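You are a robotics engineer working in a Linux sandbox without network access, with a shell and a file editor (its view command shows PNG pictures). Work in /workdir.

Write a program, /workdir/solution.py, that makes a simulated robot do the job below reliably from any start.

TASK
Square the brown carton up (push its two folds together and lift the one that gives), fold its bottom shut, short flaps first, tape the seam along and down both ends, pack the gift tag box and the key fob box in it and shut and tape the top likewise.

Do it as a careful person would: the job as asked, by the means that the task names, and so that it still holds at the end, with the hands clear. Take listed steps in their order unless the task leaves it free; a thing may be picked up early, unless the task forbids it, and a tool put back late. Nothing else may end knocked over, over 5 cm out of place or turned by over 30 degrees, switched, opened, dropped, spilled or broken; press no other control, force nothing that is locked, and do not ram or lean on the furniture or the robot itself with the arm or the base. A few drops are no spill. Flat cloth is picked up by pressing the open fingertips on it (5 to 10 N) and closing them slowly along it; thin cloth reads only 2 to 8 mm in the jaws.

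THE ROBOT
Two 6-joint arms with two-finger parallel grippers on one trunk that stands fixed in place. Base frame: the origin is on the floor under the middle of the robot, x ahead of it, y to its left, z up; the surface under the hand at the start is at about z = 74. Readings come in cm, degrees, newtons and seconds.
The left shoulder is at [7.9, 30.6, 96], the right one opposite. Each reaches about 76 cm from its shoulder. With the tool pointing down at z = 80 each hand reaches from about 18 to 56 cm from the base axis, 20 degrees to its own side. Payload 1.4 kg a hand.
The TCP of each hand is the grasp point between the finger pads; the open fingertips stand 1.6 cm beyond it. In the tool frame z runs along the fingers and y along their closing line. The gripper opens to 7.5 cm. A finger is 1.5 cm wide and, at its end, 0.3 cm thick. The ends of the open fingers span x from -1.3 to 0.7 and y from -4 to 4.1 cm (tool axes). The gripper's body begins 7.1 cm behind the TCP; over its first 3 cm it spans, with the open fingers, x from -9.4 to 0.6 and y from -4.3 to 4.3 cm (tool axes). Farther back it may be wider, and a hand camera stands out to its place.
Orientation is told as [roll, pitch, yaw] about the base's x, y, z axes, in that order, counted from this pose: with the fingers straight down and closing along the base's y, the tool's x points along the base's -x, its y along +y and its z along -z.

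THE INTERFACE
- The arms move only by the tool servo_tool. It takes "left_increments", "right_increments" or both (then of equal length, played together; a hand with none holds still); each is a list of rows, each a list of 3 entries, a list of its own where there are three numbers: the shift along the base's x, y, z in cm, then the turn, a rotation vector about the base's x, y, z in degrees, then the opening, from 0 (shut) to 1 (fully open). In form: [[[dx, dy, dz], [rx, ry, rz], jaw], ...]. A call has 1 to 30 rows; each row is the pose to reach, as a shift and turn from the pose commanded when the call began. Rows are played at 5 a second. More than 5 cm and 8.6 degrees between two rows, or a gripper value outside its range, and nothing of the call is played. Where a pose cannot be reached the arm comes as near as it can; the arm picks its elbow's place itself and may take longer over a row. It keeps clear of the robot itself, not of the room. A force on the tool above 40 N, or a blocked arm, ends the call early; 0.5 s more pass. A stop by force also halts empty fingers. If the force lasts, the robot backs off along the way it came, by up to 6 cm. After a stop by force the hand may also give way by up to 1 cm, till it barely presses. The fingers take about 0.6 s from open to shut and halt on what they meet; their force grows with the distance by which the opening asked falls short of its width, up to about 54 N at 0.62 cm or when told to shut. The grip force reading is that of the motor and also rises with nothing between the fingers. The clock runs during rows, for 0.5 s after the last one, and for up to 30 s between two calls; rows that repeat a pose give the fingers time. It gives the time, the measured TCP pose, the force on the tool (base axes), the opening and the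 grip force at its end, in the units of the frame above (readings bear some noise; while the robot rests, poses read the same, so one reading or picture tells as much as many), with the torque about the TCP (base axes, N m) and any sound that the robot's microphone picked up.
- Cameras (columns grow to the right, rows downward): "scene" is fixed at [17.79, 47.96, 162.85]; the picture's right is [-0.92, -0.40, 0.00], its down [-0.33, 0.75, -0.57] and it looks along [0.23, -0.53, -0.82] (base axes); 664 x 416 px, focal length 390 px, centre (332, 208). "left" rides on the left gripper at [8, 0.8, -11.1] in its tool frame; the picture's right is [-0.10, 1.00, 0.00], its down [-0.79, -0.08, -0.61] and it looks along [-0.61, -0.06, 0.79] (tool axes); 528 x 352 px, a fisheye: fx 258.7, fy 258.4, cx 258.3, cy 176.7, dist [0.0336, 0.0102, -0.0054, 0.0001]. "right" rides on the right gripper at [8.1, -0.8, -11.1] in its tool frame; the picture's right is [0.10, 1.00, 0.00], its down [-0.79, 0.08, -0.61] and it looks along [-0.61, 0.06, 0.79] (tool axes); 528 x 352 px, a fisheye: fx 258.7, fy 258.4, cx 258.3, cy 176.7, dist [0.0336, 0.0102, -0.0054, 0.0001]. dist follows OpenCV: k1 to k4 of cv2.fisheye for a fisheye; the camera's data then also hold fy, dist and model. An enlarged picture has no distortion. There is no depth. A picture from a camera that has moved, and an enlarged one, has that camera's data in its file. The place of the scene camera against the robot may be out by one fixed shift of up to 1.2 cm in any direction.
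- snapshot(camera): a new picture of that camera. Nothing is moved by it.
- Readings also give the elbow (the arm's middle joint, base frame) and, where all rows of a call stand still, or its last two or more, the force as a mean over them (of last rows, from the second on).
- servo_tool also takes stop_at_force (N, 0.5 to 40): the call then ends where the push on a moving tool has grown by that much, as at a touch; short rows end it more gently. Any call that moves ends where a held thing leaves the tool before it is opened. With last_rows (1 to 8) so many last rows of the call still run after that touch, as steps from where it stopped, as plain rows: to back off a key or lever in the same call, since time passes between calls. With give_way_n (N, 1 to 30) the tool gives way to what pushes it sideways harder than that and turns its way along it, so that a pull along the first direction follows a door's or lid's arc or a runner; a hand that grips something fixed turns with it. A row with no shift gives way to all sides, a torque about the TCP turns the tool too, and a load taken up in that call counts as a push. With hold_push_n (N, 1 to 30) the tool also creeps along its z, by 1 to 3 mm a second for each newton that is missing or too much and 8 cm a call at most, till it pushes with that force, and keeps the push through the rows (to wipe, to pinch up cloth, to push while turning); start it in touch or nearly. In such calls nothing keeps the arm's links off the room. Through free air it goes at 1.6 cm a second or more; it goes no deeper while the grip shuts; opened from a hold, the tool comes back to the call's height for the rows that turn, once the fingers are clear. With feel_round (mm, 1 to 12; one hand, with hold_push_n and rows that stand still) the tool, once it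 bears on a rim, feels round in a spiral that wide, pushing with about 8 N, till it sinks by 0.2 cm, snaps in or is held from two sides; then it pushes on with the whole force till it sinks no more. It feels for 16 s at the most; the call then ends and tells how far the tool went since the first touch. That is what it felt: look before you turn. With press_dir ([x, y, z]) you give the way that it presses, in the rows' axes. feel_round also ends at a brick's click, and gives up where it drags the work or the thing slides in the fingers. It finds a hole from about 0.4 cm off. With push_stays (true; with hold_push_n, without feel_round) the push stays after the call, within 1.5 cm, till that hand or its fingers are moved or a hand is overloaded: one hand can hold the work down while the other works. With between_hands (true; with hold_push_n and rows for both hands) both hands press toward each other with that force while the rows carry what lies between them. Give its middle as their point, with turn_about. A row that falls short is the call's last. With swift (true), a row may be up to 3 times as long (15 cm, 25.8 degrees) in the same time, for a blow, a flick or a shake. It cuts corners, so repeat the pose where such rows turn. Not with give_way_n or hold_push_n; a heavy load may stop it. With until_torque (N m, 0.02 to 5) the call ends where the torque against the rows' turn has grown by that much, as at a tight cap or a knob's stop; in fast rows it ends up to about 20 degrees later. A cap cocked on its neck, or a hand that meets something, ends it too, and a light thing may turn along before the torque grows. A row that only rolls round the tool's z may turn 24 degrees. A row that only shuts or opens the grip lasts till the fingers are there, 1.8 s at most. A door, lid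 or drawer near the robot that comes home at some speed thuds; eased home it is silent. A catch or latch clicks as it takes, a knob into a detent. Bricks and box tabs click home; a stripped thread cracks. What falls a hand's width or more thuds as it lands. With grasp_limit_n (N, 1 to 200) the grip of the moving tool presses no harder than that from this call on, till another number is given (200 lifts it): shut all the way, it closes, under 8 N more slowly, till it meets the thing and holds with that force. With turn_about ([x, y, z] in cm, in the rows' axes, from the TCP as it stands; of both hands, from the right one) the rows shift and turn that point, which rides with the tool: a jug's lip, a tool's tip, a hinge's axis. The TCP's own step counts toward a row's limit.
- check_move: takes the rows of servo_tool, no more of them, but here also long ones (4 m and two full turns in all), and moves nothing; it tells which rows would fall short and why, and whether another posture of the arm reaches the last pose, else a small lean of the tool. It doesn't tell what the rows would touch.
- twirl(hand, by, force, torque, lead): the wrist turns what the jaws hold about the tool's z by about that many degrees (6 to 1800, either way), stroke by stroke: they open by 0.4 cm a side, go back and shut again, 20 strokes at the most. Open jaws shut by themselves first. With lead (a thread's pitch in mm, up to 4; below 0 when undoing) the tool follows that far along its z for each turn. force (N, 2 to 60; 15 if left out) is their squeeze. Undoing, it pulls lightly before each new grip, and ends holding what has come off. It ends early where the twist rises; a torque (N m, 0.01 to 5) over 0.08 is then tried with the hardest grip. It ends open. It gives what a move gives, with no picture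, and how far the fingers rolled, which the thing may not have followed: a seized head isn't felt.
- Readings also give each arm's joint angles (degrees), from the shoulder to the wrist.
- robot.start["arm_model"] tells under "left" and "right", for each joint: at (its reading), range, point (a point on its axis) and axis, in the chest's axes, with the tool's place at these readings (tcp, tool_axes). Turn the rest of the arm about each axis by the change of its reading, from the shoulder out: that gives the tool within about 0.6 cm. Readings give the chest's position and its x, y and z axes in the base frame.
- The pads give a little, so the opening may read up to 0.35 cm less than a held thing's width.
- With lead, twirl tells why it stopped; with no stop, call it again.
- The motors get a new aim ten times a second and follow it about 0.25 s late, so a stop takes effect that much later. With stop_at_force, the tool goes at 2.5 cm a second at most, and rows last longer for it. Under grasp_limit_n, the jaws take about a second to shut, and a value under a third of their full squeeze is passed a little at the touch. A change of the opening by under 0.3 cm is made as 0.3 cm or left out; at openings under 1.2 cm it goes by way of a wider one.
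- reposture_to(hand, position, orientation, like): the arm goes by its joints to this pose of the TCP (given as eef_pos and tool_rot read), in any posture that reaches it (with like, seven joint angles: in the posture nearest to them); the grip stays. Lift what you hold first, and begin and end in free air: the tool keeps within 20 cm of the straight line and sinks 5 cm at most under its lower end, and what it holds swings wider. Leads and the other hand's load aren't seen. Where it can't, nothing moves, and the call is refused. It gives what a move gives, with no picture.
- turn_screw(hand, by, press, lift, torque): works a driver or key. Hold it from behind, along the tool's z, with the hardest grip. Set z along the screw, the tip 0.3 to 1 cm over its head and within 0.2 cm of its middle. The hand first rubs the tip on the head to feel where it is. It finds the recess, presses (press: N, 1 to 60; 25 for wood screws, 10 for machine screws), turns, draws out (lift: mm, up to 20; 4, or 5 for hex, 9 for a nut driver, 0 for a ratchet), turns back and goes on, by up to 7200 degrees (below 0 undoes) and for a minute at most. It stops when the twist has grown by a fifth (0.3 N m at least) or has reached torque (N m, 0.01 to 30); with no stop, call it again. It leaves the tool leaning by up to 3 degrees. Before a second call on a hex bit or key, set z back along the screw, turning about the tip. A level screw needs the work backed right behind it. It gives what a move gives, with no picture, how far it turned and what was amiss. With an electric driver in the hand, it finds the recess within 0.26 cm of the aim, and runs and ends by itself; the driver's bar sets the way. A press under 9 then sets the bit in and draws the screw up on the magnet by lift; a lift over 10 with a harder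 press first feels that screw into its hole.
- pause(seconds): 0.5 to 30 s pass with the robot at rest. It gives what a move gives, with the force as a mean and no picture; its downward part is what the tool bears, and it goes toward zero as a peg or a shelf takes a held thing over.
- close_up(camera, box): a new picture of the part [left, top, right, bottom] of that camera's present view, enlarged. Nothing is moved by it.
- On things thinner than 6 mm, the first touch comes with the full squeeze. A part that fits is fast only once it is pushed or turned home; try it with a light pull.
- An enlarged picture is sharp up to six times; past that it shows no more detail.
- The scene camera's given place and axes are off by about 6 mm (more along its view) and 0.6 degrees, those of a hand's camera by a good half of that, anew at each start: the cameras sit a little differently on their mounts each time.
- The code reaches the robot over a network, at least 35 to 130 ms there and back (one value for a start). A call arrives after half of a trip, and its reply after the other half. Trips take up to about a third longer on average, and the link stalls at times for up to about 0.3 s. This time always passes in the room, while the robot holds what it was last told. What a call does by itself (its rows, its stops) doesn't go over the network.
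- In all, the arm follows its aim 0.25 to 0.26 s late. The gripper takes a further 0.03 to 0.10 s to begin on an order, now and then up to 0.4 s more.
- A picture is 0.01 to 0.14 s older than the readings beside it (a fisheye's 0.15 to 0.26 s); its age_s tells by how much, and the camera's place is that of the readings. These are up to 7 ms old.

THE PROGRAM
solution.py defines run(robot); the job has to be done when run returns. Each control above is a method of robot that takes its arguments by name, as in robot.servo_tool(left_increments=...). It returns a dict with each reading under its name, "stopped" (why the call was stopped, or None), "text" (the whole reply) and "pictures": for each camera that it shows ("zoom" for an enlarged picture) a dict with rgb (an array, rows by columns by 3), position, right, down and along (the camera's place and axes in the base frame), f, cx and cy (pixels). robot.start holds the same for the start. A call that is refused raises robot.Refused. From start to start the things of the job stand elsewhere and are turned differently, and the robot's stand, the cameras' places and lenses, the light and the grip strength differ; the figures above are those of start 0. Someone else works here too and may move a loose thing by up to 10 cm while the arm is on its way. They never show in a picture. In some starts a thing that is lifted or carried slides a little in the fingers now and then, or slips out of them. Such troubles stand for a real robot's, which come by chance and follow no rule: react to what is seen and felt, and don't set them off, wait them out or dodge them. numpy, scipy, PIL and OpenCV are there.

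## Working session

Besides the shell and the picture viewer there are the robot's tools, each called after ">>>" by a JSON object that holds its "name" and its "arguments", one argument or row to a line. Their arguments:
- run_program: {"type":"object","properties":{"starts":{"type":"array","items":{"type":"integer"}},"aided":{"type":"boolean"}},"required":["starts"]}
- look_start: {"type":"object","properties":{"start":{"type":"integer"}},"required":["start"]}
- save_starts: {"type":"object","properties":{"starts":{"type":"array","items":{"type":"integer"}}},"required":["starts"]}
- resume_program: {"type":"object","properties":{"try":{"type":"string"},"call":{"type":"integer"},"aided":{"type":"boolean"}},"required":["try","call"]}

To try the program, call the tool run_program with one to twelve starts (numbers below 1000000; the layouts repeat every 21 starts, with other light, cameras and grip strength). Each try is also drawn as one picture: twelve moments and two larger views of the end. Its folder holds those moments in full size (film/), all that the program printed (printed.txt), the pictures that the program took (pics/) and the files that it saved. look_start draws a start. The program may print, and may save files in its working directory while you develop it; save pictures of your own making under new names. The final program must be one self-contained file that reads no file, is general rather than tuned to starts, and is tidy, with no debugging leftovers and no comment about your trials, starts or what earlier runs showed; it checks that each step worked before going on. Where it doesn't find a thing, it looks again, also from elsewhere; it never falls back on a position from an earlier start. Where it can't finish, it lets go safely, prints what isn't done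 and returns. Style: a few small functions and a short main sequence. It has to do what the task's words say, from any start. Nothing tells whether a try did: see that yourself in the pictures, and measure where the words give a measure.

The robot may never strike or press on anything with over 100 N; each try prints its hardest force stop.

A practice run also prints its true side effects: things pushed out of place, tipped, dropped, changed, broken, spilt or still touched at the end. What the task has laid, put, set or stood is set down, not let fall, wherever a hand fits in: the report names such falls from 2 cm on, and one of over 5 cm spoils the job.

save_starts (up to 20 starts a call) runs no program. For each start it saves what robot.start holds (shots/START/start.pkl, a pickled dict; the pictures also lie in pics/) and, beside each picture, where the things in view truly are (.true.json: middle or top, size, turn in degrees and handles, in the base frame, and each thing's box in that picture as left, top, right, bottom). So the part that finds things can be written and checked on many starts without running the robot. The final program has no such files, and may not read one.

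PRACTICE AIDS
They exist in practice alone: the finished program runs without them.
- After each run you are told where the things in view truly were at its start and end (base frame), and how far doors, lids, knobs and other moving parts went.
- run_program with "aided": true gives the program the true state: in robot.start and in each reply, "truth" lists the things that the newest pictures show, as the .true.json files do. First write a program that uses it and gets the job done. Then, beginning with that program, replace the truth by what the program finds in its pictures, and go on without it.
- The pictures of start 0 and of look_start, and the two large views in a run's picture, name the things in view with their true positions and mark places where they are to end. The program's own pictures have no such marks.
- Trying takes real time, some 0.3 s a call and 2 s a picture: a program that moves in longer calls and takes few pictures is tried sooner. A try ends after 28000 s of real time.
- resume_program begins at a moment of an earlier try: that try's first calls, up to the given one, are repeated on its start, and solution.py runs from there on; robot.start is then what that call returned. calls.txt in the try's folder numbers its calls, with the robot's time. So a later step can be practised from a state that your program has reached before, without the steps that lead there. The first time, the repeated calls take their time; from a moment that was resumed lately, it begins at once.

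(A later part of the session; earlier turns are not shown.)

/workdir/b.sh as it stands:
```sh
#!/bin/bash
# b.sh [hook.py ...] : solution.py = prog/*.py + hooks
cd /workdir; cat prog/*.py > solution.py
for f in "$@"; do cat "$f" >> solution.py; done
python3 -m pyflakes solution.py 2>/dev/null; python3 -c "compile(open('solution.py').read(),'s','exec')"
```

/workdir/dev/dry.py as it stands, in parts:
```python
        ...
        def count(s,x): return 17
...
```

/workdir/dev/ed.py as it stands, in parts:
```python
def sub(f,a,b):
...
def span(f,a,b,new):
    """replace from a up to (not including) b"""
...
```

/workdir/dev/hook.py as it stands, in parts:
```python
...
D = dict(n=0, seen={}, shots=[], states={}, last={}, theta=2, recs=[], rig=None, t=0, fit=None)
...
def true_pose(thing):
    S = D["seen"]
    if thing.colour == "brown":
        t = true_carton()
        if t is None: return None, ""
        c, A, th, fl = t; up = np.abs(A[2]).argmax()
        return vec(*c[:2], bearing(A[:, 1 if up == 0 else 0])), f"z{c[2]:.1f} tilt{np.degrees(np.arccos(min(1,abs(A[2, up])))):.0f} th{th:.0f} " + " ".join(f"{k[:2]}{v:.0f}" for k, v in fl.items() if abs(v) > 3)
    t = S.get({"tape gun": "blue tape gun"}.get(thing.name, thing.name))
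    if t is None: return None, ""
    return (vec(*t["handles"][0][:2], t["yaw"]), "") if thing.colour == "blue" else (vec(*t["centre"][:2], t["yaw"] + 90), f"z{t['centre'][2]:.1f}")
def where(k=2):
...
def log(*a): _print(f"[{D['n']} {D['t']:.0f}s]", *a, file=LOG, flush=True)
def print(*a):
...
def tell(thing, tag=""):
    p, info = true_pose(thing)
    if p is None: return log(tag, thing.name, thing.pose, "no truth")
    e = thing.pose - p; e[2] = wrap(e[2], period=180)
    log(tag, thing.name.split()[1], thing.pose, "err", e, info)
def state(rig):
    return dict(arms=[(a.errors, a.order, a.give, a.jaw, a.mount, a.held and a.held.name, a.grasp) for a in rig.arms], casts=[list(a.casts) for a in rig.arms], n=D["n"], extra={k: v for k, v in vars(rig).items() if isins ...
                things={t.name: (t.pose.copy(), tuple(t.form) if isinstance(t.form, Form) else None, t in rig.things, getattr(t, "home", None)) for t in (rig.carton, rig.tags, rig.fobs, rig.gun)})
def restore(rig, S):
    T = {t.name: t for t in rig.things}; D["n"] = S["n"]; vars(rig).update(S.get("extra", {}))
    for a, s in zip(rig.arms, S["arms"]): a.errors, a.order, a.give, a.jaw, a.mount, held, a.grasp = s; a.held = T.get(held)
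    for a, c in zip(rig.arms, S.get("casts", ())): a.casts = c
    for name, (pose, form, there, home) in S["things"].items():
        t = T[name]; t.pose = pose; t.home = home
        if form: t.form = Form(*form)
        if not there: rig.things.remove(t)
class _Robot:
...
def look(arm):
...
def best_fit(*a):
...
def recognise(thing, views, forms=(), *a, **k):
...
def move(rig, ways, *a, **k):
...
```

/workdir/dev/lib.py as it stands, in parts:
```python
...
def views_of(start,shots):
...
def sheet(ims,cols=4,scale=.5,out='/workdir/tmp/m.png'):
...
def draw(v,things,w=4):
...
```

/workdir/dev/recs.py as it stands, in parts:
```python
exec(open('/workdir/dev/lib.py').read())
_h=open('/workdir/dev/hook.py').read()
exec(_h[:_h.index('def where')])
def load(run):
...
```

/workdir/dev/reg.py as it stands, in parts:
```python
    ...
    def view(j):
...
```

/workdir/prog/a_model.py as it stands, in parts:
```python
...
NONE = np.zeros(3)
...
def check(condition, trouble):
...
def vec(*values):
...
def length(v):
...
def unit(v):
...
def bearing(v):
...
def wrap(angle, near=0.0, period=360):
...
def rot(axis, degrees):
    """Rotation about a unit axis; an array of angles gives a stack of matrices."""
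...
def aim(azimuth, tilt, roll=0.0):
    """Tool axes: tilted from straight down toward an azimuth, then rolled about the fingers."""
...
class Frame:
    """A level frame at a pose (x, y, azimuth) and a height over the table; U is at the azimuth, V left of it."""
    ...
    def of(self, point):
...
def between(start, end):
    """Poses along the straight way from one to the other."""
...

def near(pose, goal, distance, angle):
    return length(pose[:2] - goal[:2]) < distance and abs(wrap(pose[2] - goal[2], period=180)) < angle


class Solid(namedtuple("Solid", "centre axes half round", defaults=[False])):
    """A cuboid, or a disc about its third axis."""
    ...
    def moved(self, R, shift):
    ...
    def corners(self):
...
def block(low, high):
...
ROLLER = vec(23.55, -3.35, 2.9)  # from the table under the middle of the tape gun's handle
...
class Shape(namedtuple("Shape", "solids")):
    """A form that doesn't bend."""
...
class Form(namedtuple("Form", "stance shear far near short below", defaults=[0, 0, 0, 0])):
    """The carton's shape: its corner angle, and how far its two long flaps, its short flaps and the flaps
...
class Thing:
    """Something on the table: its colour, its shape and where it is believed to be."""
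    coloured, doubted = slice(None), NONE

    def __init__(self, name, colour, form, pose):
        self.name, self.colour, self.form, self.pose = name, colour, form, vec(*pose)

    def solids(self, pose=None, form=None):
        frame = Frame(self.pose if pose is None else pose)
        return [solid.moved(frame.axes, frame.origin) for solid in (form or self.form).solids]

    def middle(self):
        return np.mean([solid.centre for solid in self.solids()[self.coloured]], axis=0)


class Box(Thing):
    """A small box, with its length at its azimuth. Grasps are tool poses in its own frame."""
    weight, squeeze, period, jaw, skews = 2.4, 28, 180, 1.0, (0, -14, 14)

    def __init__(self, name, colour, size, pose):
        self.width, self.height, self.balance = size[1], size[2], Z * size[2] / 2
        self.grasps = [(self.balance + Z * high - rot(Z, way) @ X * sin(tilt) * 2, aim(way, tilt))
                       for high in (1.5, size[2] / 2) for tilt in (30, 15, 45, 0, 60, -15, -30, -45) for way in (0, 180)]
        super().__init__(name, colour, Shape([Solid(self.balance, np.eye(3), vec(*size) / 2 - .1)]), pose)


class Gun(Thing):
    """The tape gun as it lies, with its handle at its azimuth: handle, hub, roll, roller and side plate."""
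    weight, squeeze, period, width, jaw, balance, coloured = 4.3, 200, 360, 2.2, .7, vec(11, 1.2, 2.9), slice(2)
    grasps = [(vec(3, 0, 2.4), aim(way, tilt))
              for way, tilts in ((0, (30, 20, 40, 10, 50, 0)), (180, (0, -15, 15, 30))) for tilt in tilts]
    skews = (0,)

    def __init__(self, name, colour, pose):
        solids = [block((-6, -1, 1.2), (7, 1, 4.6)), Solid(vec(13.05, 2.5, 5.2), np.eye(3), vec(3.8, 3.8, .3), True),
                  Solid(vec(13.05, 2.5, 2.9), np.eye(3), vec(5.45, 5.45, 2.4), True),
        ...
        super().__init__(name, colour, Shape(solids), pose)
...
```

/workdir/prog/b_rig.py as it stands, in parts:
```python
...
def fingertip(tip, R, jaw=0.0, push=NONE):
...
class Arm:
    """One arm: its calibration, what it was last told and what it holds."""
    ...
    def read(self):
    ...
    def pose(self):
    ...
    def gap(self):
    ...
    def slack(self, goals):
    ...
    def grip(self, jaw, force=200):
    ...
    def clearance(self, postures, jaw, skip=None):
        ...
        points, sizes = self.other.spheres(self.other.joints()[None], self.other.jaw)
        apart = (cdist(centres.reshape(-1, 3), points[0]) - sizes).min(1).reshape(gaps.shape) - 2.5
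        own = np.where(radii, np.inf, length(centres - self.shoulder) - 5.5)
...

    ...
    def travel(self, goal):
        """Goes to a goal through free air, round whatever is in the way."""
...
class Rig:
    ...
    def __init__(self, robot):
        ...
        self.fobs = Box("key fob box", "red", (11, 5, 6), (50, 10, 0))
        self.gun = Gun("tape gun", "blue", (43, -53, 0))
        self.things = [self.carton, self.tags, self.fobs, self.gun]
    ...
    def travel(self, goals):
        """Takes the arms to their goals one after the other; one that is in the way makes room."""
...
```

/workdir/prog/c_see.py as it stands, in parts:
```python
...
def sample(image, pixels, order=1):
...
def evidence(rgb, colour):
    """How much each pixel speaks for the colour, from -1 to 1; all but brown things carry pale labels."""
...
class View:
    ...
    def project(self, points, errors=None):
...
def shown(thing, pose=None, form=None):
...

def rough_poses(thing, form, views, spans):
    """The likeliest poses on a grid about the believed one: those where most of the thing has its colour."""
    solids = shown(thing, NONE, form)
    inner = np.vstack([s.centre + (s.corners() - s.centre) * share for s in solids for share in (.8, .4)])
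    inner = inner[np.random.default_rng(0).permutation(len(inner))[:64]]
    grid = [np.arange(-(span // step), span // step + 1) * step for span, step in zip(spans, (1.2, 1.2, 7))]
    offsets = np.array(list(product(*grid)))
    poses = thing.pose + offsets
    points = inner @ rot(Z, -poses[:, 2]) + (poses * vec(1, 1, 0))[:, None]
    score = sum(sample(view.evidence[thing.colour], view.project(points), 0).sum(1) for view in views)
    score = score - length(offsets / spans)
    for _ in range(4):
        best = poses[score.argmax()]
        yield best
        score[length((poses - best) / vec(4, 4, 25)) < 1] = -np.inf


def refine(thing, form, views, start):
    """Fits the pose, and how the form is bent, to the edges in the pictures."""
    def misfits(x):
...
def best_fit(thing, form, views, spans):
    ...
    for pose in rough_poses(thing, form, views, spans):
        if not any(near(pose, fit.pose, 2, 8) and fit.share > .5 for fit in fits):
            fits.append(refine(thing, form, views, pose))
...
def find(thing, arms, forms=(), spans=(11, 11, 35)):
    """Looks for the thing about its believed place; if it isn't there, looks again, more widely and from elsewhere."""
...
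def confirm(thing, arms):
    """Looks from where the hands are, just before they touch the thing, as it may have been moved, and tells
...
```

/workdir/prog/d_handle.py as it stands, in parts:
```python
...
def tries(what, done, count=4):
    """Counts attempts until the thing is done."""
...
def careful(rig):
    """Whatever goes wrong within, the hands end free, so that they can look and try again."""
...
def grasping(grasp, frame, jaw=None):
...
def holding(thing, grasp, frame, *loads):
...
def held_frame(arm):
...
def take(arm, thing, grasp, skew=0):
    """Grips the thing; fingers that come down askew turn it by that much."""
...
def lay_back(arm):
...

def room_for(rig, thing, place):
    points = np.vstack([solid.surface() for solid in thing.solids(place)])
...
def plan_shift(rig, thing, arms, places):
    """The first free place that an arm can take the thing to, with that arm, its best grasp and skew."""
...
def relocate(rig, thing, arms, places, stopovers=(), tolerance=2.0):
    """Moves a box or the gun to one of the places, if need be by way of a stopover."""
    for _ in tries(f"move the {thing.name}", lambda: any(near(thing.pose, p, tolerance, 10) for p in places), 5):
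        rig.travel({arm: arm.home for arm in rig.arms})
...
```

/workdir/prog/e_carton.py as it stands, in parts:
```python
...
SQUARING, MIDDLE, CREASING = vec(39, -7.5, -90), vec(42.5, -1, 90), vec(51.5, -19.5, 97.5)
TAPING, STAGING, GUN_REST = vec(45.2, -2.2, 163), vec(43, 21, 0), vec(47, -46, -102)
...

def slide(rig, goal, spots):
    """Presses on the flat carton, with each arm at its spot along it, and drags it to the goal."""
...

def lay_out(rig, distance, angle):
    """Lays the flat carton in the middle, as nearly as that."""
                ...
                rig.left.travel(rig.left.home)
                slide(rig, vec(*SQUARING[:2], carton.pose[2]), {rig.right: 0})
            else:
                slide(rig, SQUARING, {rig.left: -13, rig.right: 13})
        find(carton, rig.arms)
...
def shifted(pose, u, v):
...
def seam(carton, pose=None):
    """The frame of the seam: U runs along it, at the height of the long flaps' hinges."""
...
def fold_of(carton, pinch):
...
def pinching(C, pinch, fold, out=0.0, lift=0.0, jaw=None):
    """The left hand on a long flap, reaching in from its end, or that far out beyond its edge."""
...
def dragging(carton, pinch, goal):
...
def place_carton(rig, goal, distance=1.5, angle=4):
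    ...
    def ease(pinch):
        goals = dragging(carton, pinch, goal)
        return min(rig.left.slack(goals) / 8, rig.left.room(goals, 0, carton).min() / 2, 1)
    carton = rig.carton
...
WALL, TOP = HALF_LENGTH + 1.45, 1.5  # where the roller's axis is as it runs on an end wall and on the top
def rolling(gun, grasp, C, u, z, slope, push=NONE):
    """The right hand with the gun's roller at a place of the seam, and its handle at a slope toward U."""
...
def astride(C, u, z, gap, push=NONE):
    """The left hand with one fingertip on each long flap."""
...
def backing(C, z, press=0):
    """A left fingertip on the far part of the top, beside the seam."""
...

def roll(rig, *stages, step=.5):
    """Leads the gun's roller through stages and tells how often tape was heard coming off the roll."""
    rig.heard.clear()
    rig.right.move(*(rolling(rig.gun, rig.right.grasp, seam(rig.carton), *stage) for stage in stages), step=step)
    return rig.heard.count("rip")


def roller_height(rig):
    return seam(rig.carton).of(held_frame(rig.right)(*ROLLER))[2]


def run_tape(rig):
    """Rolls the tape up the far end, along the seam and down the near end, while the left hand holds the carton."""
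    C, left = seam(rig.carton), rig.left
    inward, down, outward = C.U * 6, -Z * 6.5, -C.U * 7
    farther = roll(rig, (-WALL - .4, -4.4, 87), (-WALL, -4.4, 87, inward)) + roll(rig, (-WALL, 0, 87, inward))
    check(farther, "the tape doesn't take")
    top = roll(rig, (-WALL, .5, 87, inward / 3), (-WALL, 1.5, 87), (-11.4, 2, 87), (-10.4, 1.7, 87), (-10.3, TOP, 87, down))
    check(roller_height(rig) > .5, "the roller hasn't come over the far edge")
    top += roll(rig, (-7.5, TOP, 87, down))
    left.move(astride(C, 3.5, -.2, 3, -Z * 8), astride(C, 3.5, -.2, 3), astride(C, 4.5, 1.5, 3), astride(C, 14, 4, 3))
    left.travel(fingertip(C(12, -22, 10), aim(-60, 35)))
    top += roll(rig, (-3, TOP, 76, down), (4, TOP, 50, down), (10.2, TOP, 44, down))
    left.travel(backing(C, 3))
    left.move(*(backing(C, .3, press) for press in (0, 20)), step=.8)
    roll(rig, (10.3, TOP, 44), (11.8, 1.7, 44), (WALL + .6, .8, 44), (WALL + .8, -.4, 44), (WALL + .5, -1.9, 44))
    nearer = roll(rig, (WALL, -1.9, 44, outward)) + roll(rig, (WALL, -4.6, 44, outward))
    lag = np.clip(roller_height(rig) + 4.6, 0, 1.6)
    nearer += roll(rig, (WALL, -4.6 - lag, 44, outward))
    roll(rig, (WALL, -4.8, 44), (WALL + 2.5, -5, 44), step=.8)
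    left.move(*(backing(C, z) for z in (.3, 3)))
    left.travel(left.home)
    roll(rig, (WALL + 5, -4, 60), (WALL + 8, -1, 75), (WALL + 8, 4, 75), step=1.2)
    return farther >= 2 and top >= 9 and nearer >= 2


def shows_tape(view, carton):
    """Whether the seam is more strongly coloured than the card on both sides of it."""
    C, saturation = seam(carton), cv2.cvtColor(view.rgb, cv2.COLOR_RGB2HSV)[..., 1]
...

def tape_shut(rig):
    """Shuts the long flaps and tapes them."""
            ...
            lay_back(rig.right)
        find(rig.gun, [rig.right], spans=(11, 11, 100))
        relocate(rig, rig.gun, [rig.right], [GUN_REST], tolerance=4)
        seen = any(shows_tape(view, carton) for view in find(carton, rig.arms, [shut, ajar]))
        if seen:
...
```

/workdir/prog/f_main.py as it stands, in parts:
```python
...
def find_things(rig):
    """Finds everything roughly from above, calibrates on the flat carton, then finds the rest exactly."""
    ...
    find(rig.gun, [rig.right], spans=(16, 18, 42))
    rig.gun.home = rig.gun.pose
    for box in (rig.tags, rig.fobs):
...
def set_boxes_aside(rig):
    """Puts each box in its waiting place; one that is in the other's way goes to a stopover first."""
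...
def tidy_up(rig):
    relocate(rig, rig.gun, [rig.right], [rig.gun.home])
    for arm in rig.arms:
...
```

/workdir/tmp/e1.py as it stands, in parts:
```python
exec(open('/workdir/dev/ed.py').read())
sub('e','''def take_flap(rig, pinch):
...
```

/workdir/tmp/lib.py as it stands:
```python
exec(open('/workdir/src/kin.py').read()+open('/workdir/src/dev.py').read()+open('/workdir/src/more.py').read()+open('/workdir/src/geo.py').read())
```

View /workdir/tmp/m.png

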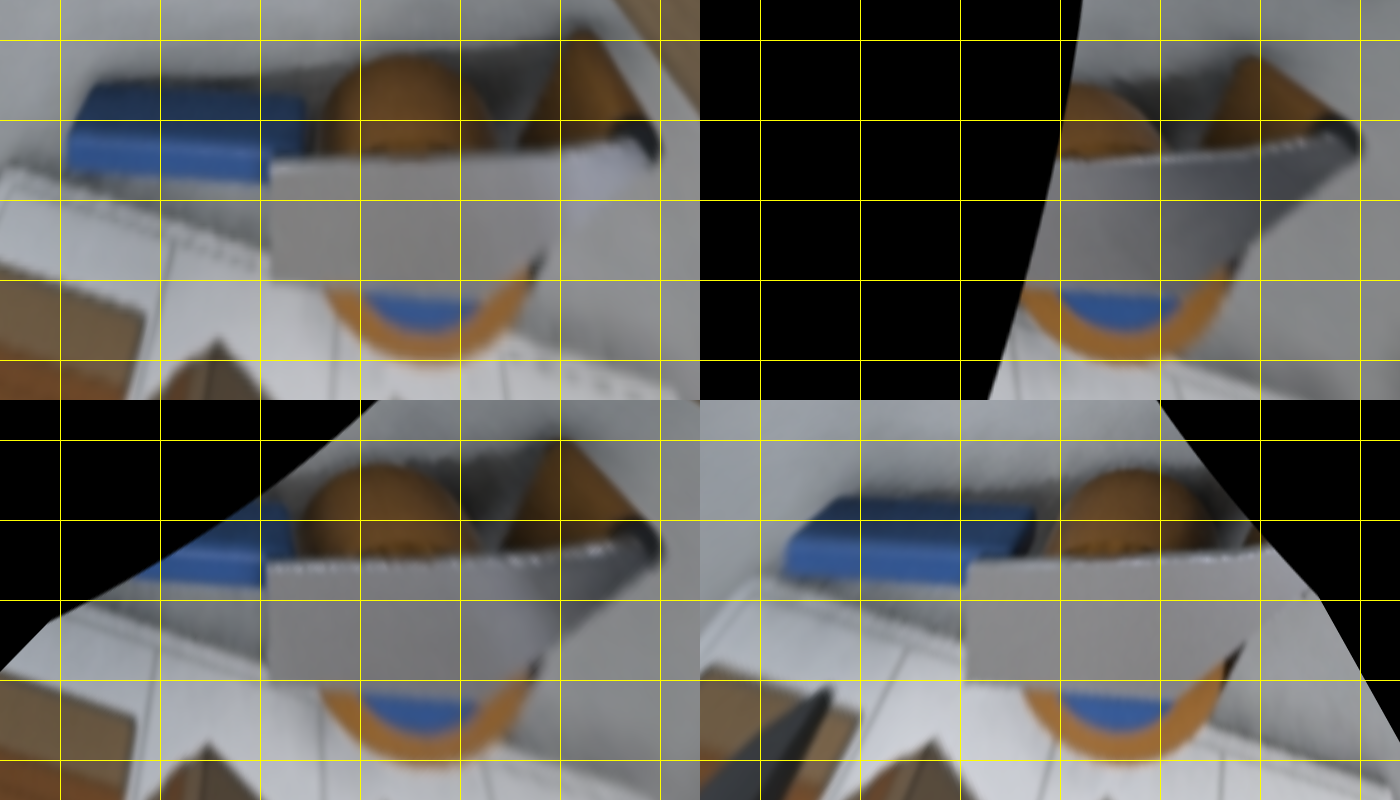

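```bash
cd /workdir; cp -r prog tmp/prog_128; python3 - <<'P'
exec(open('dev/ed.py').read())
sub('a','''def near(pose, goal, distance, angle):
    return length(pose[:2] - goal[:2]) < distance and abs(wrap(pose[2] - goal[2], period=180)) < angle
''','''def near(pose, goal, distance, angle, period=180):
    return length(pose[:2] - goal[:2]) < distance and abs(wrap(pose[2] - goal[2], period=period)) < angle
''')
sub('a','''    coloured, doubted = slice(None), NONE
''','''    coloured, doubted, period = slice(None), NONE, 180
''')
sub('a','weight, squeeze, period, jaw, skews = 2.4, 28, 180, 1.0, (0, -14, 14)','weight, squeeze, jaw, skews = 2.4, 28, 1.0, (0, -14, 14)')
span('a','class Gun(Thing):',None,'''# The tape gun's handle, hub, roll, roller and side plate. When it lies overturned, the plate hides most of the hub.
UPRIGHT = Shape([block((-6, -1, 1.2), (7, 1, 4.6)), Solid(vec(13.05, 2.5, 5.2), np.eye(3), vec(3.8, 3.8, .3), True),
                 Solid(vec(13.05, 2.5, 2.9), np.eye(3), vec(5.45, 5.45, 2.4), True),
                 Solid(ROLLER, np.eye(3), vec(1.2, 1.2, 2.9), True), block((7, -4, 0), (23.5, 1, .5))])
OVERTURNED = Shape([solid.moved(rot(Y, -4) @ rot(X, 180), Z * 5)
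                    for solid in (UPRIGHT.solids[0], block((10.6, 4.7, .3), (15.6, 6.2, .5)), *UPRIGHT.solids[2:])])


class Gun(Thing):
    """The tape gun as it lies, with its handle at its azimuth."""
    weight, squeeze, period, width, jaw, skews = 4.3, 200, 360, 2.2, .7, (0,)
    balance, coloured = vec(11, 1.2, 2.9), slice(2)

    @property
    def grasps(self):
        return [(vec(3 if self.form is UPRIGHT else -1, 0, 2.4), aim(way, tilt))
                for way, tilts in ((0, (30, 20, 40, 10, 50, 0)), (180, (0, -15, 15, 30))) for tilt in tilts]
''')
sub('b','''self.gun = Gun("tape gun", "blue", (43, -53, 0))''','''self.gun = Gun("tape gun", "blue", UPRIGHT, (43, -53, 0))
        self.gun_home = self.gun.pose''')
sub('f','rig.gun.home = rig.gun.pose','rig.gun_home = rig.gun.pose')
sub('f','[rig.gun.home]','[rig.gun_home]')
sub('b','''apart = (cdist(centres.reshape(-1, 3), points[0]) - sizes).min(1).reshape(gaps.shape) - 2.5''','''apart = np.array([(cdist(row, points[0]) - sizes).min(1) for row in centres]) - 2.5''')
span('c','def rough_poses(','def refine(','''def rough_poses(thing, form, views, spans):
    """The likeliest poses on a grid about the believed one: those where most of the thing has its colour."""
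    def colourfulness(poses):
        points = inner @ rot(Z, -poses[:, 2]) + (poses * vec(1, 1, 0))[:, None]
        return sum(sample(view.evidence[thing.colour], view.project(points), 0).sum(1) for view in views)
    solids, spans = shown(thing, NONE, form), np.minimum(spans, 180)
    inner = np.vstack([s.centre + (s.corners() - s.centre) * share for s in solids for share in (.8, .4)])
    inner = inner[np.random.default_rng(0).permutation(len(inner))[:64]]
    grid = [np.arange(-(span // step), span // step + 1) * step for span, step in zip(spans, (1.2, 1.2, 7))]
    offsets = np.array(list(product(*grid)))
    poses = thing.pose + offsets
    score = np.concatenate([colourfulness(part) for part in np.array_split(poses, len(grid[0]))]) - length(offsets / spans)
    for _ in range(4):
        best = poses[score.argmax()]
        yield best
        score[length((poses - best) / vec(4, 4, 25)) < 1] = -np.inf


''')
sub('c','near(pose, fit.pose, 2, 8) and','near(pose, fit.pose, 2, 8, thing.period) and')
sub('d','''    for _ in tries(f"move the {thing.name}", lambda: any(near(thing.pose, p, tolerance, 10) for p in places), 5):''','''    def arrived():
        return any(near(thing.pose, place, tolerance, 10, thing.period) for place in places)
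    for _ in tries(f"move the {thing.name}", arrived, 5):''')
# slide
span('e','def slide(','def lay_out(','')
sub('d','def room_for(','''def slide(rig, thing, goal, spots, height=1.2, tilt=16, force=6):
    """Presses on a thing of that height, with each arm at its spot along it, and drags it to the goal."""
    def press(arm, pose, lift=0, push=NONE):
        heading = bearing(Frame(start)(spots[arm], 0, 0) - arm.shoulder) + pose[2] - start[2]
        return fingertip(Frame(pose, height + lift)(spots[arm], 0, 0), aim(heading, tilt), .7, push * force)

    def drag(arm):
        pull = unit(press(arm, goal).p - press(arm, start).p) * .37
        return [press(arm, start), press(arm, start, 0, -Z),
                *(press(arm, pose, 0, pull - Z) for pose in between(start, goal)),
                press(arm, goal, 0, -Z), press(arm, goal), press(arm, goal, 4)]
    start = thing.pose
    rig.travel({arm: press(arm, start, 7) for arm in spots})
    confirm(thing, spots)
    rig.move({arm: drag(arm) for arm in spots})
    thing.pose = goal


def room_for(''')
sub('e','slide(rig, vec(*SQUARING','slide(rig, carton, vec(*SQUARING')
sub('e','slide(rig, SQUARING,','slide(rig, carton, SQUARING,')
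sub('e','''        goals = dragging(carton, pinch, goal)
''','''        goals = [pinching(seam(carton), pinch, fold_of(carton, pinch), out=5), *dragging(carton, pinch, goal)]
''')
span('e','def roll(rig','def shows_tape(','''def roll(rig, *stages, step=.5):
    """Leads the gun's roller through stages and tells what was heard: tape rips off the roll and snaps when cut."""
    rig.heard = []
    rig.right.move(*(rolling(rig.gun, rig.right.grasp, seam(rig.carton), *stage) for stage in stages), step=step)
    return rig.heard


def roller(rig):
    return seam(rig.carton).of(held_frame(rig.right)(*ROLLER))


def run_tape(rig):
    """Rolls the tape up the far end, along the seam and down the near end, while the left hand holds the carton."""
    C, left = seam(rig.carton), rig.left
    inward, down, outward = C.U * 6, -Z * 6.5, -C.U * 7
    farther = roll(rig, (-WALL - .4, -4.4, 87), (-WALL, -4.4, 87, inward), (-WALL, -4.2, 87, inward))
    wall = np.clip(roller(rig)[0], -WALL - .5, -WALL + 1.2)
    farther += roll(rig, (wall, -1.2, 87, inward), (wall, -.7, 87, inward / 3), (wall, .5, 87, inward / 4))
    check("rip" in farther, "the tape doesn't take")
    top = roll(rig, (wall, 1.5, 87), (wall + .8, 2, 87), (wall + 2.1, 1.8, 87), (wall + 2.2, TOP, 87, down))
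    check(roller(rig)[2] > .1, "the roller hasn't come over the far edge")
    top += roll(rig, (-7.5, TOP, 87, down))
    left.move(astride(C, 3.5, -.2, 3, -Z * 8), astride(C, 3.5, -.2, 3), astride(C, 4.5, 1.5, 3), astride(C, 14, 4, 3))
    left.travel(fingertip(C(12, -22, 10), aim(-60, 35)))
    top += roll(rig, (-3, TOP, 76, down), (4, TOP, 50, down), (10.2, TOP, 44, down))
    left.travel(backing(C, 3))
    left.move(*(backing(C, .3, press) for press in (0, 20)), step=.8)
    top += roll(rig, (10.3, TOP, 44), (11.8, 1.7, 44), (WALL + .6, .8, 44), (WALL + .8, -.4, 44), (WALL + .5, -1.9, 44))
    nearer = roll(rig, (WALL, -1.9, 44, outward)) + roll(rig, (WALL, -4.6, 44, outward))
    nearer += roll(rig, (WALL, -4.6 - np.clip(roller(rig)[2] + 4.6, 0, 1.6), 44, outward))
    roll(rig, (WALL, -4.8, 44), (WALL + 2.5, -5, 44), step=.8)
    left.move(*(backing(C, z) for z in (.3, 3)))
    left.travel(left.home)
    roll(rig, (WALL + 5, -4, 60), (WALL + 8, -1, 75), (WALL + 8, 4, 75), step=1.2)
    return all(part.count("rip") >= least and "snap" not in part for part, least in ((farther, 2), (top, 9), (nearer, 2)))


''')
sub('e','''def tape_shut(rig):''','''def turn_over(rig):
    """Lets the overturned gun hang from a light grip while the hand swings over its handle to its other side."""
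    def hanging(tilt):
        frame = Frame((42, -38, GUN_REST[2]), 28)
        frame.axes = frame.axes @ rot(X, 8) @ rot(Y, 90)
        return holding(gun, (place, aim(0, tilt)), frame)
    right, gun, place = rig.right, rig.gun, vec(-1, 0, 2.2)
    take(right, gun, (place, aim(0, 45)))
    right.move(holding(gun, right.grasp, Frame(gun.pose, 5)))
    right.travel(hanging(45))
    right.grip(0, 7)
    right.move(*(hanging(tilt) for tilt in range(45, 156, 10)))
    right.grip(0)
    gun.form, right.grasp = UPRIGHT, (vec(-1.5, 0, 2.9), aim(0, 35, 180))
    lay_back(right)


def park_gun(rig):
    """Lays the gun in its resting place, the right way up, wherever it has come down."""
    def is_ready():
        find(gun, arms, [UPRIGHT, OVERTURNED], spans=(25, 25, 180))
        return near(gun.pose, GUN_REST, 4, 10, gun.period) and gun.form is UPRIGHT
    gun, arms, stopover = rig.gun, [rig.right], vec(43, -45, 0)
    for _ in tries("lay the tape gun ready", is_ready, 7):
        with careful(rig):
            if near(gun.pose, GUN_REST, 4, 10, gun.period):
                turn_over(rig)
            elif plan_shift(rig, gun, arms, [GUN_REST, stopover]):
                relocate(rig, gun, arms, [GUN_REST], [stopover], tolerance=4)
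            else:
                slide(rig, gun, shifted((52, -43, gun.pose[2]), -13, 0), {rig.right: 13}, 5.7, 42, 11)


def tape_shut(rig):''')
sub('e','''        find(rig.gun, [rig.right], spans=(11, 11, 100))
        relocate(rig, rig.gun, [rig.right], [GUN_REST], tolerance=4)
''','''        park_gun(rig)
''')
sub('dev/hook.py','''(t.pose.copy(), tuple(t.form) if isinstance(t.form, Form) else None, t in rig.things, getattr(t, "home", None))''','''(t.pose.copy(), tuple(t.form) if isinstance(t.form, Form) else "O" if t.form is OVERTURNED else None, t in rig.things, None)''')
sub('dev/hook.py','''t.pose = pose; t.home = home
        if form: t.form = Form(*form)''','''t.pose = pose
        if home is not None and t is rig.gun: rig.gun_home = home
        if form: t.form = OVERTURNED if form == "O" else Form(*form)''')
sub('dev/hook.py','''return (vec(*t["handles"][0][:2], t["yaw"]), "") if''','''return (vec(*t["handles"][0][:2], t["yaw"]), f"tilt{t.get('tilt', 0)} z{t['handles'][0][2]} " + "OU"[thing.form is UPRIGHT]) if''')
sub('dev/hook.py','''e[2] = wrap(e[2], period=180)''','''e[2] = wrap(e[2], period=thing.period)''')
P
./b.sh; cat > tmp/t2.py <<'P'
exec(open('/workdir/dev/recs.py').read())
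st,shots,recs=load('127_start33'); ims=[]
S=[s for s in shots if s[2]['n']>288]
rig,views=views_of(st,S)
for idx in ([0],[1],[2],[3],[4],[0,1],[1,2],[2,3],[3,4]):
    g=rig.gun; g.pose=vec(61.6,-4.4,0); g.form=UPRIGHT; V=[views[i] for i in idx]; t=time.time()
    fits=[best_fit(g,f,V,vec(25,25,180)) for f in (UPRIGHT,OVERTURNED)]
    print(idx,[(f.count,round(f.share,2),round(f.overlap),f.pose) for f in fits],round(time.time()-t,1))
    if len(idx)==1:
        recognise(g,V,[UPRIGHT,OVERTURNED],(25,25,180)); ims.append(draw(V[0],[g])[::-1,::-1])
sheet(ims,2,.5)
r=rig.right; g.form=OVERTURNED
for x,y,h,lean in product((38,42,45),(-38,),(28,),(-8,8,12)):
    def hanging(tilt):
        frame=Frame((x,y,-102),h); frame.axes=frame.axes@rot(X,lean)@rot(Y,90)
        return holding(g,(vec(-1,0,2.2),aim(0,tilt)),frame)
    print(x,y,h,lean,[round(r.slack([hanging(t)])) for t in range(45,156,10)], hanging(90).R[:,2], hanging(90).p)
print('pick',r.slack([grasping((vec(-1,0,2.2),aim(0,45)),Frame(GUN_REST,l)) for l in (0,8)]),'put',[r.slack([holding(g,(vec(-1.5,0,2.9),aim(0,t,180)),Frame(GUN_REST,l)) for l in (0,10)]) for t in (20,35)])
P
python3 tmp/t2.py
```

```text
[0] [(np.int64(27), np.float64(0.29), -21, array([  73.9,  -17.3, -124.2])), (np.int64(51), np.float64(0.64), 2970, array([ 71.3, -28.2,  97.9]))] 1.6
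[1] [(np.int64(0), np.float64(0.0), -95, array([ 66.4, -21.2, -21. ])), (np.int64(20), np.float64(0.91), 172, array([ 69.8, -28.6,  92.1]))] 1.3
[2] [(np.int64(16), np.float64(0.73), 1331, array([ 54.1, -20.5, -35.9])), (np.int64(37), np.float64(0.84), 1436, array([ 70.6, -28.5,  94.8]))] 1.0
[3] [(np.int64(12), np.float64(0.12), -3069, array([  76.7,  -16. , -136.8])), (np.int64(52), np.float64(0.67), 1660, array([ 71.3, -28.7,  98.3]))] 1.3
[4] [(np.int64(35), np.float64(0.74), 2095, array([  76.3,  -22.6, -172.9])), (np.int64(12), np.float64(0.25), 972, array([  75.6,  -23. , -147.1]))] 1.1
[0, 1] [(np.int64(18), np.float64(0.24), -21, array([  80.8,  -23.9, -166.2])), (np.int64(68), np.float64(0.67), 3145, array([ 71.3, -28.3,  98.3]))] 2.2
[1, 2] [(np.int64(16), np.float64(0.76), 1338, array([ 52.9, -25.2, -14.7])), (np.int64(56), np.float64(0.86), 1660, array([ 70.6, -28.5,  95.1]))] 1.6
[2, 3] [(np.int64(26), np.float64(0.26), -1265, array([ 54.9, -18.9, -42.8])), (np.int64(84), np.float64(0.67), 2943, array([ 70.9, -28.5,  96.6]))] 2.1
[3, 4] [(np.int64(40), np.float64(0.31), -1531, array([  76.4,  -22.7, -173.8])), (np.int64(92), np.float64(0.61), 4090, array([ 71.4, -28.9,  98.6]))] 2.3
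38 -38 28 -8 [-28, -25, -22, -20, -19, -18, -18, -18, -20, -23, -27, -35] [-0.1  0.  -1. ] [ 37.7 -40.2 103. ]
38 -38 28 8 [-11, -5, -1, 3, 5, 7, 7, 6, 4, -1, -8, -20] [ 0.1 -0.  -1. ] [ 37.4 -40.1 103. ]
38 -38 28 12 [-7, -1, 4, 8, 11, 13, 13, 12, 9, 4, -4, -18] [ 0.2 -0.  -1. ] [ 37.3 -40.1 103. ]
42 -38 28 -8 [-33, -31, -29, -28, -28, -28, -28, -28, -29, -32, -36, -44] [-0.1  0.  -1. ] [ 41.7 -40.2 103. ]
42 -38 28 8 [-12, -7, -2, 1, 3, 4, 4, 3, 0, -4, -12, -24] [ 0.1 -0.  -1. ] [ 41.4 -40.1 103. ]
42 -38 28 12 [-7, -1, 4, 7, 10, 11, 11, 10, 7, 2, -7, -20] [ 0.2 -0.  -1. ] [ 41.3 -40.1 103. ]
45 -38 28 -8 [-46, -42, -39, -37, -36, -36, -36, -37, -39, -43, -48, -56] [-0.1  0.  -1. ] [ 44.7 -40.2 103. ]
45 -38 28 8 [-15, -9, -5, -2, 0, 1, 1, -1, -4, -9, -17, -30] [ 0.1 -0.  -1. ] [ 44.4 -40.1 103. ]
45 -38 28 12 [-9, -2, 2, 5, 7, 8, 8, 7, 4, -2, -10, -24] [ 0.2 -0.  -1. ] [ 44.3 -40.1 103. ]
pick 18.910705417254263 put [np.float64(19.199990936230776), np.float64(17.021487800059376)]
```

View /workdir/tmp/m.png

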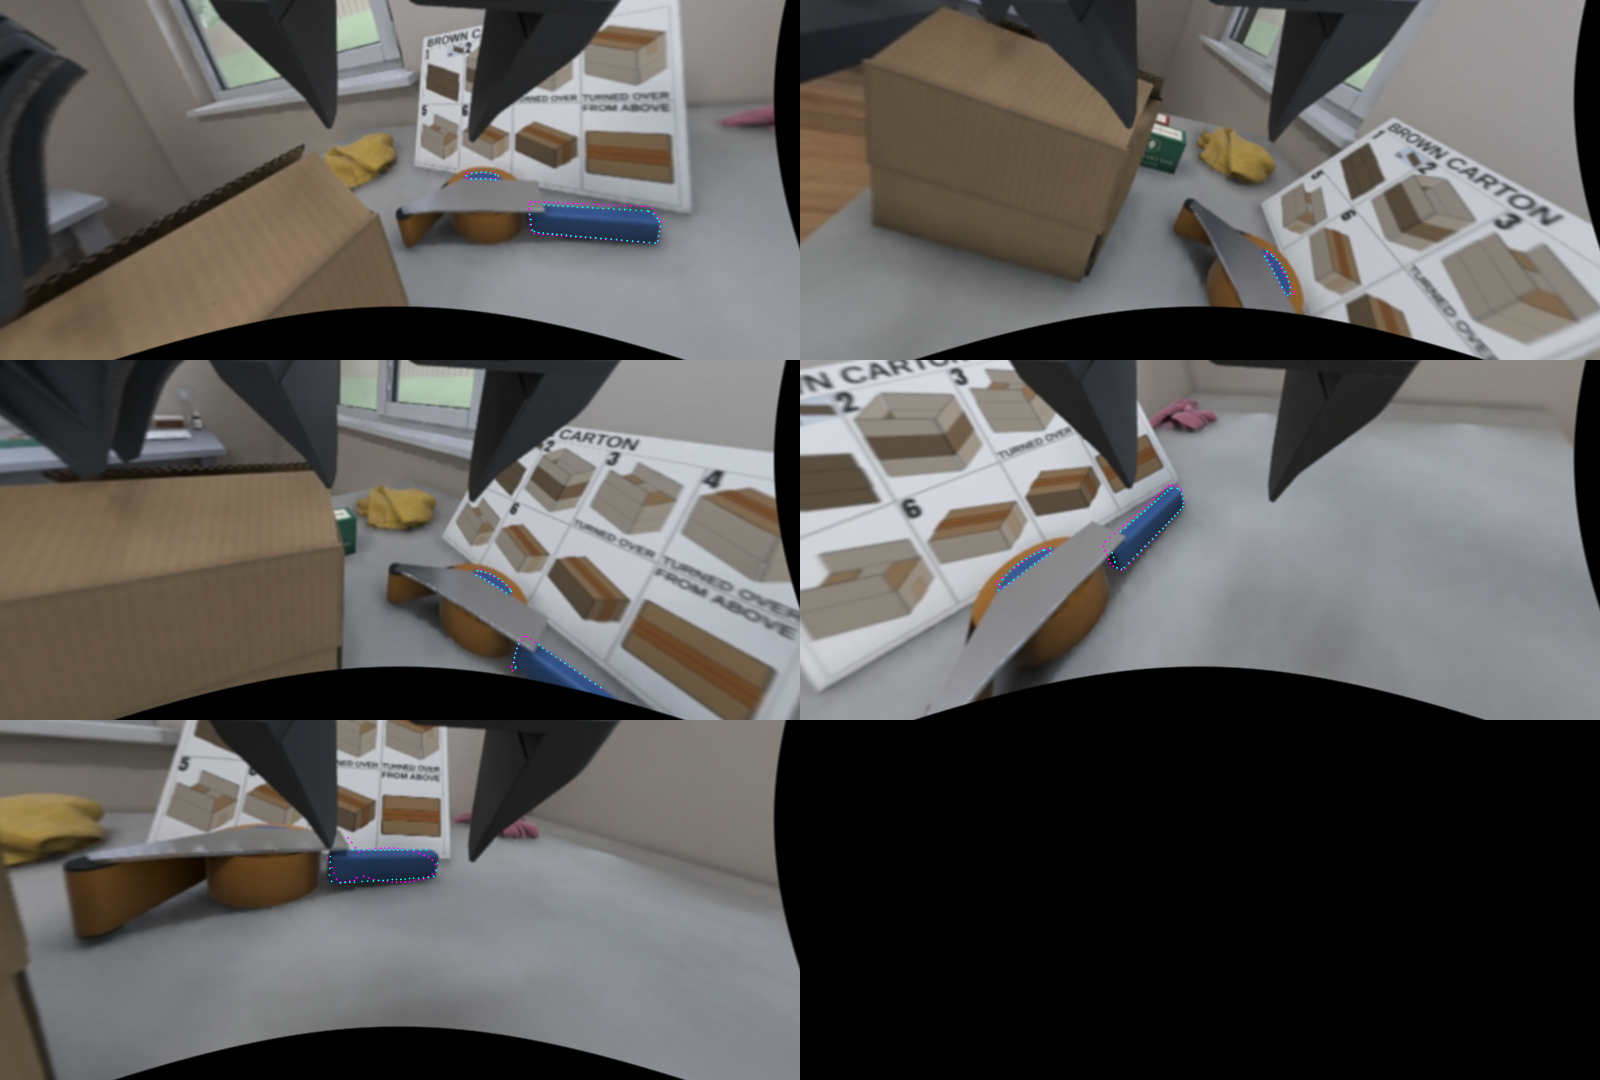

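```bash
cd /workdir; cat > tmp/t3.py <<'P'
exec(open('/workdir/dev/recs.py').read())
st,shots,recs=load('127_start33')
rig,views=views_of(st,shots[-1:]); r=rig.right; g=rig.gun; g.form=OVERTURNED; r.errors=np.zeros(15)
out=[]
for x,y,a0,k in product((36,40,44),(-46,-38),range(-150,-40,12),(-1.2,-.9,-.6,-.3,.3,.6,.9,1.2)):
    def hanging(tilt):
        frame=Frame((x,y,a0+k*(tilt-45)),27); frame.axes=frame.axes@rot(X,8)@rot(Y,90)
        return holding(g,(vec(-1,0,2.2),aim(0,tilt)),frame)
    s=[round(r.slack([hanging(t)])) for t in range(45,156,10)]
    out.append((min(s),sum(s),x,y,a0,k,s))
for o in sorted(out,reverse=True)[:12]: print(o)
for o in sorted([o for o in out if o[2]==40],reverse=True)[:6]: print(o)
P
python3 tmp/t3.py
```

```text
(13, 256, 36, -46, -150, 0.6, [26, 25, 19, 15, 13, 13, 14, 17, 22, 30, 35, 27])
(13, 254, 36, -38, -138, 0.6, [29, 24, 19, 16, 14, 13, 14, 17, 21, 28, 34, 25])
(12, 322, 36, -38, -138, 0.9, [29, 21, 15, 12, 12, 14, 19, 26, 37, 51, 49, 37])
(12, 244, 40, -38, -138, 0.6, [20, 25, 21, 17, 14, 12, 13, 15, 20, 27, 34, 26])
(11, 329, 36, -46, -150, 0.9, [26, 22, 15, 12, 11, 13, 18, 27, 38, 53, 53, 41])
(11, 327, 40, -38, -138, 0.9, [20, 25, 17, 13, 11, 12, 17, 25, 37, 52, 55, 43])
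(11, 270, 40, -38, -126, 0.6, [23, 17, 13, 11, 11, 12, 16, 21, 29, 40, 41, 36])
(11, 269, 36, -38, -126, 0.6, [18, 14, 12, 11, 12, 14, 17, 23, 30, 40, 42, 36])
(11, 232, 40, -46, -150, 0.6, [17, 22, 22, 16, 12, 11, 11, 14, 19, 27, 34, 27])
(11, 162, 36, -46, -138, 0.3, [19, 17, 15, 14, 13, 13, 12, 12, 12, 12, 12, 11])
(10, 321, 36, -38, -150, 1.2, [10, 24, 19, 13, 12, 14, 20, 29, 42, 57, 46, 35])
(10, 293, 36, -38, -150, 0.9, [10, 20, 22, 17, 14, 14, 16, 21, 30, 42, 47, 40])
(12, 244, 40, -38, -138, 0.6, [20, 25, 21, 17, 14, 12, 13, 15, 20, 27, 34, 26])
(11, 327, 40, -38, -138, 0.9, [20, 25, 17, 13, 11, 12, 17, 25, 37, 52, 55, 43])
(11, 270, 40, -38, -126, 0.6, [23, 17, 13, 11, 11, 12, 16, 21, 29, 40, 41, 36])
(11, 232, 40, -46, -150, 0.6, [17, 22, 22, 16, 12, 11, 11, 14, 19, 27, 34, 27])
(9, 326, 40, -46, -150, 0.9, [17, 26, 17, 12, 9, 11, 16, 24, 37, 52, 58, 47])
(9, 269, 40, -46, -138, 0.6, [25, 18, 13, 10, 9, 11, 14, 20, 29, 41, 42, 37])
```

```bash
cd /workdir; python3 - <<'P'
exec(open('dev/ed.py').read())
sub('e','Frame((42, -38, GUN_REST[2]), 28)','Frame((40, -38, .7 * tilt - 170), 27)')
P
cat > tmp/h_flip.py <<'P'
_grip=Arm.grip
def _gs(tag):
    t=D["seen"].get("blue tape gun"); r=D["rig"].right; p,R=r.pose()
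    if t:
        h=(vec(*t["handles"][0])-p)@R; c=(vec(*t["centre"])-p)@R; d=c-h
        log("   gun",tag,"handle in tool",h,"centre",c,"phi %.0f"%(90-np.degrees(np.arctan2(-d[0],d[2]))),"gap",r.gap(),"force",D["rig"].reading["right_grip_force"],"tilt",t.get("tilt"),"foot",t.get("foot_top_z"))
    else: log("   gun",tag,"unseen",r.gap())
def grip(arm,jaw,force=200):
    if where(1)=="grip" and "turn_over" in where(4): _gs("before grip %s %s"%(jaw,force))
    _grip(arm,jaw,force)
    if "turn_over" in where(4): _gs("after grip %s %s"%(jaw,force))
Arm.grip=grip
def prep(rig):
    find_things(rig); rig.right.travel(rig.right.home)
    if rig.carton.pose[1]<-14: set_boxes_aside(rig); lay_out(rig,5,90)
    relocate(rig,rig.gun,[rig.right],[GUN_REST]); turn_over(rig); rig.right.look()
ONLY=[("prep",prep),("park",park_gun)]; tidy_up=lambda rig:0
P
./b.sh dev/hook.py tmp/h_flip.py
```

```text
(no output)
```

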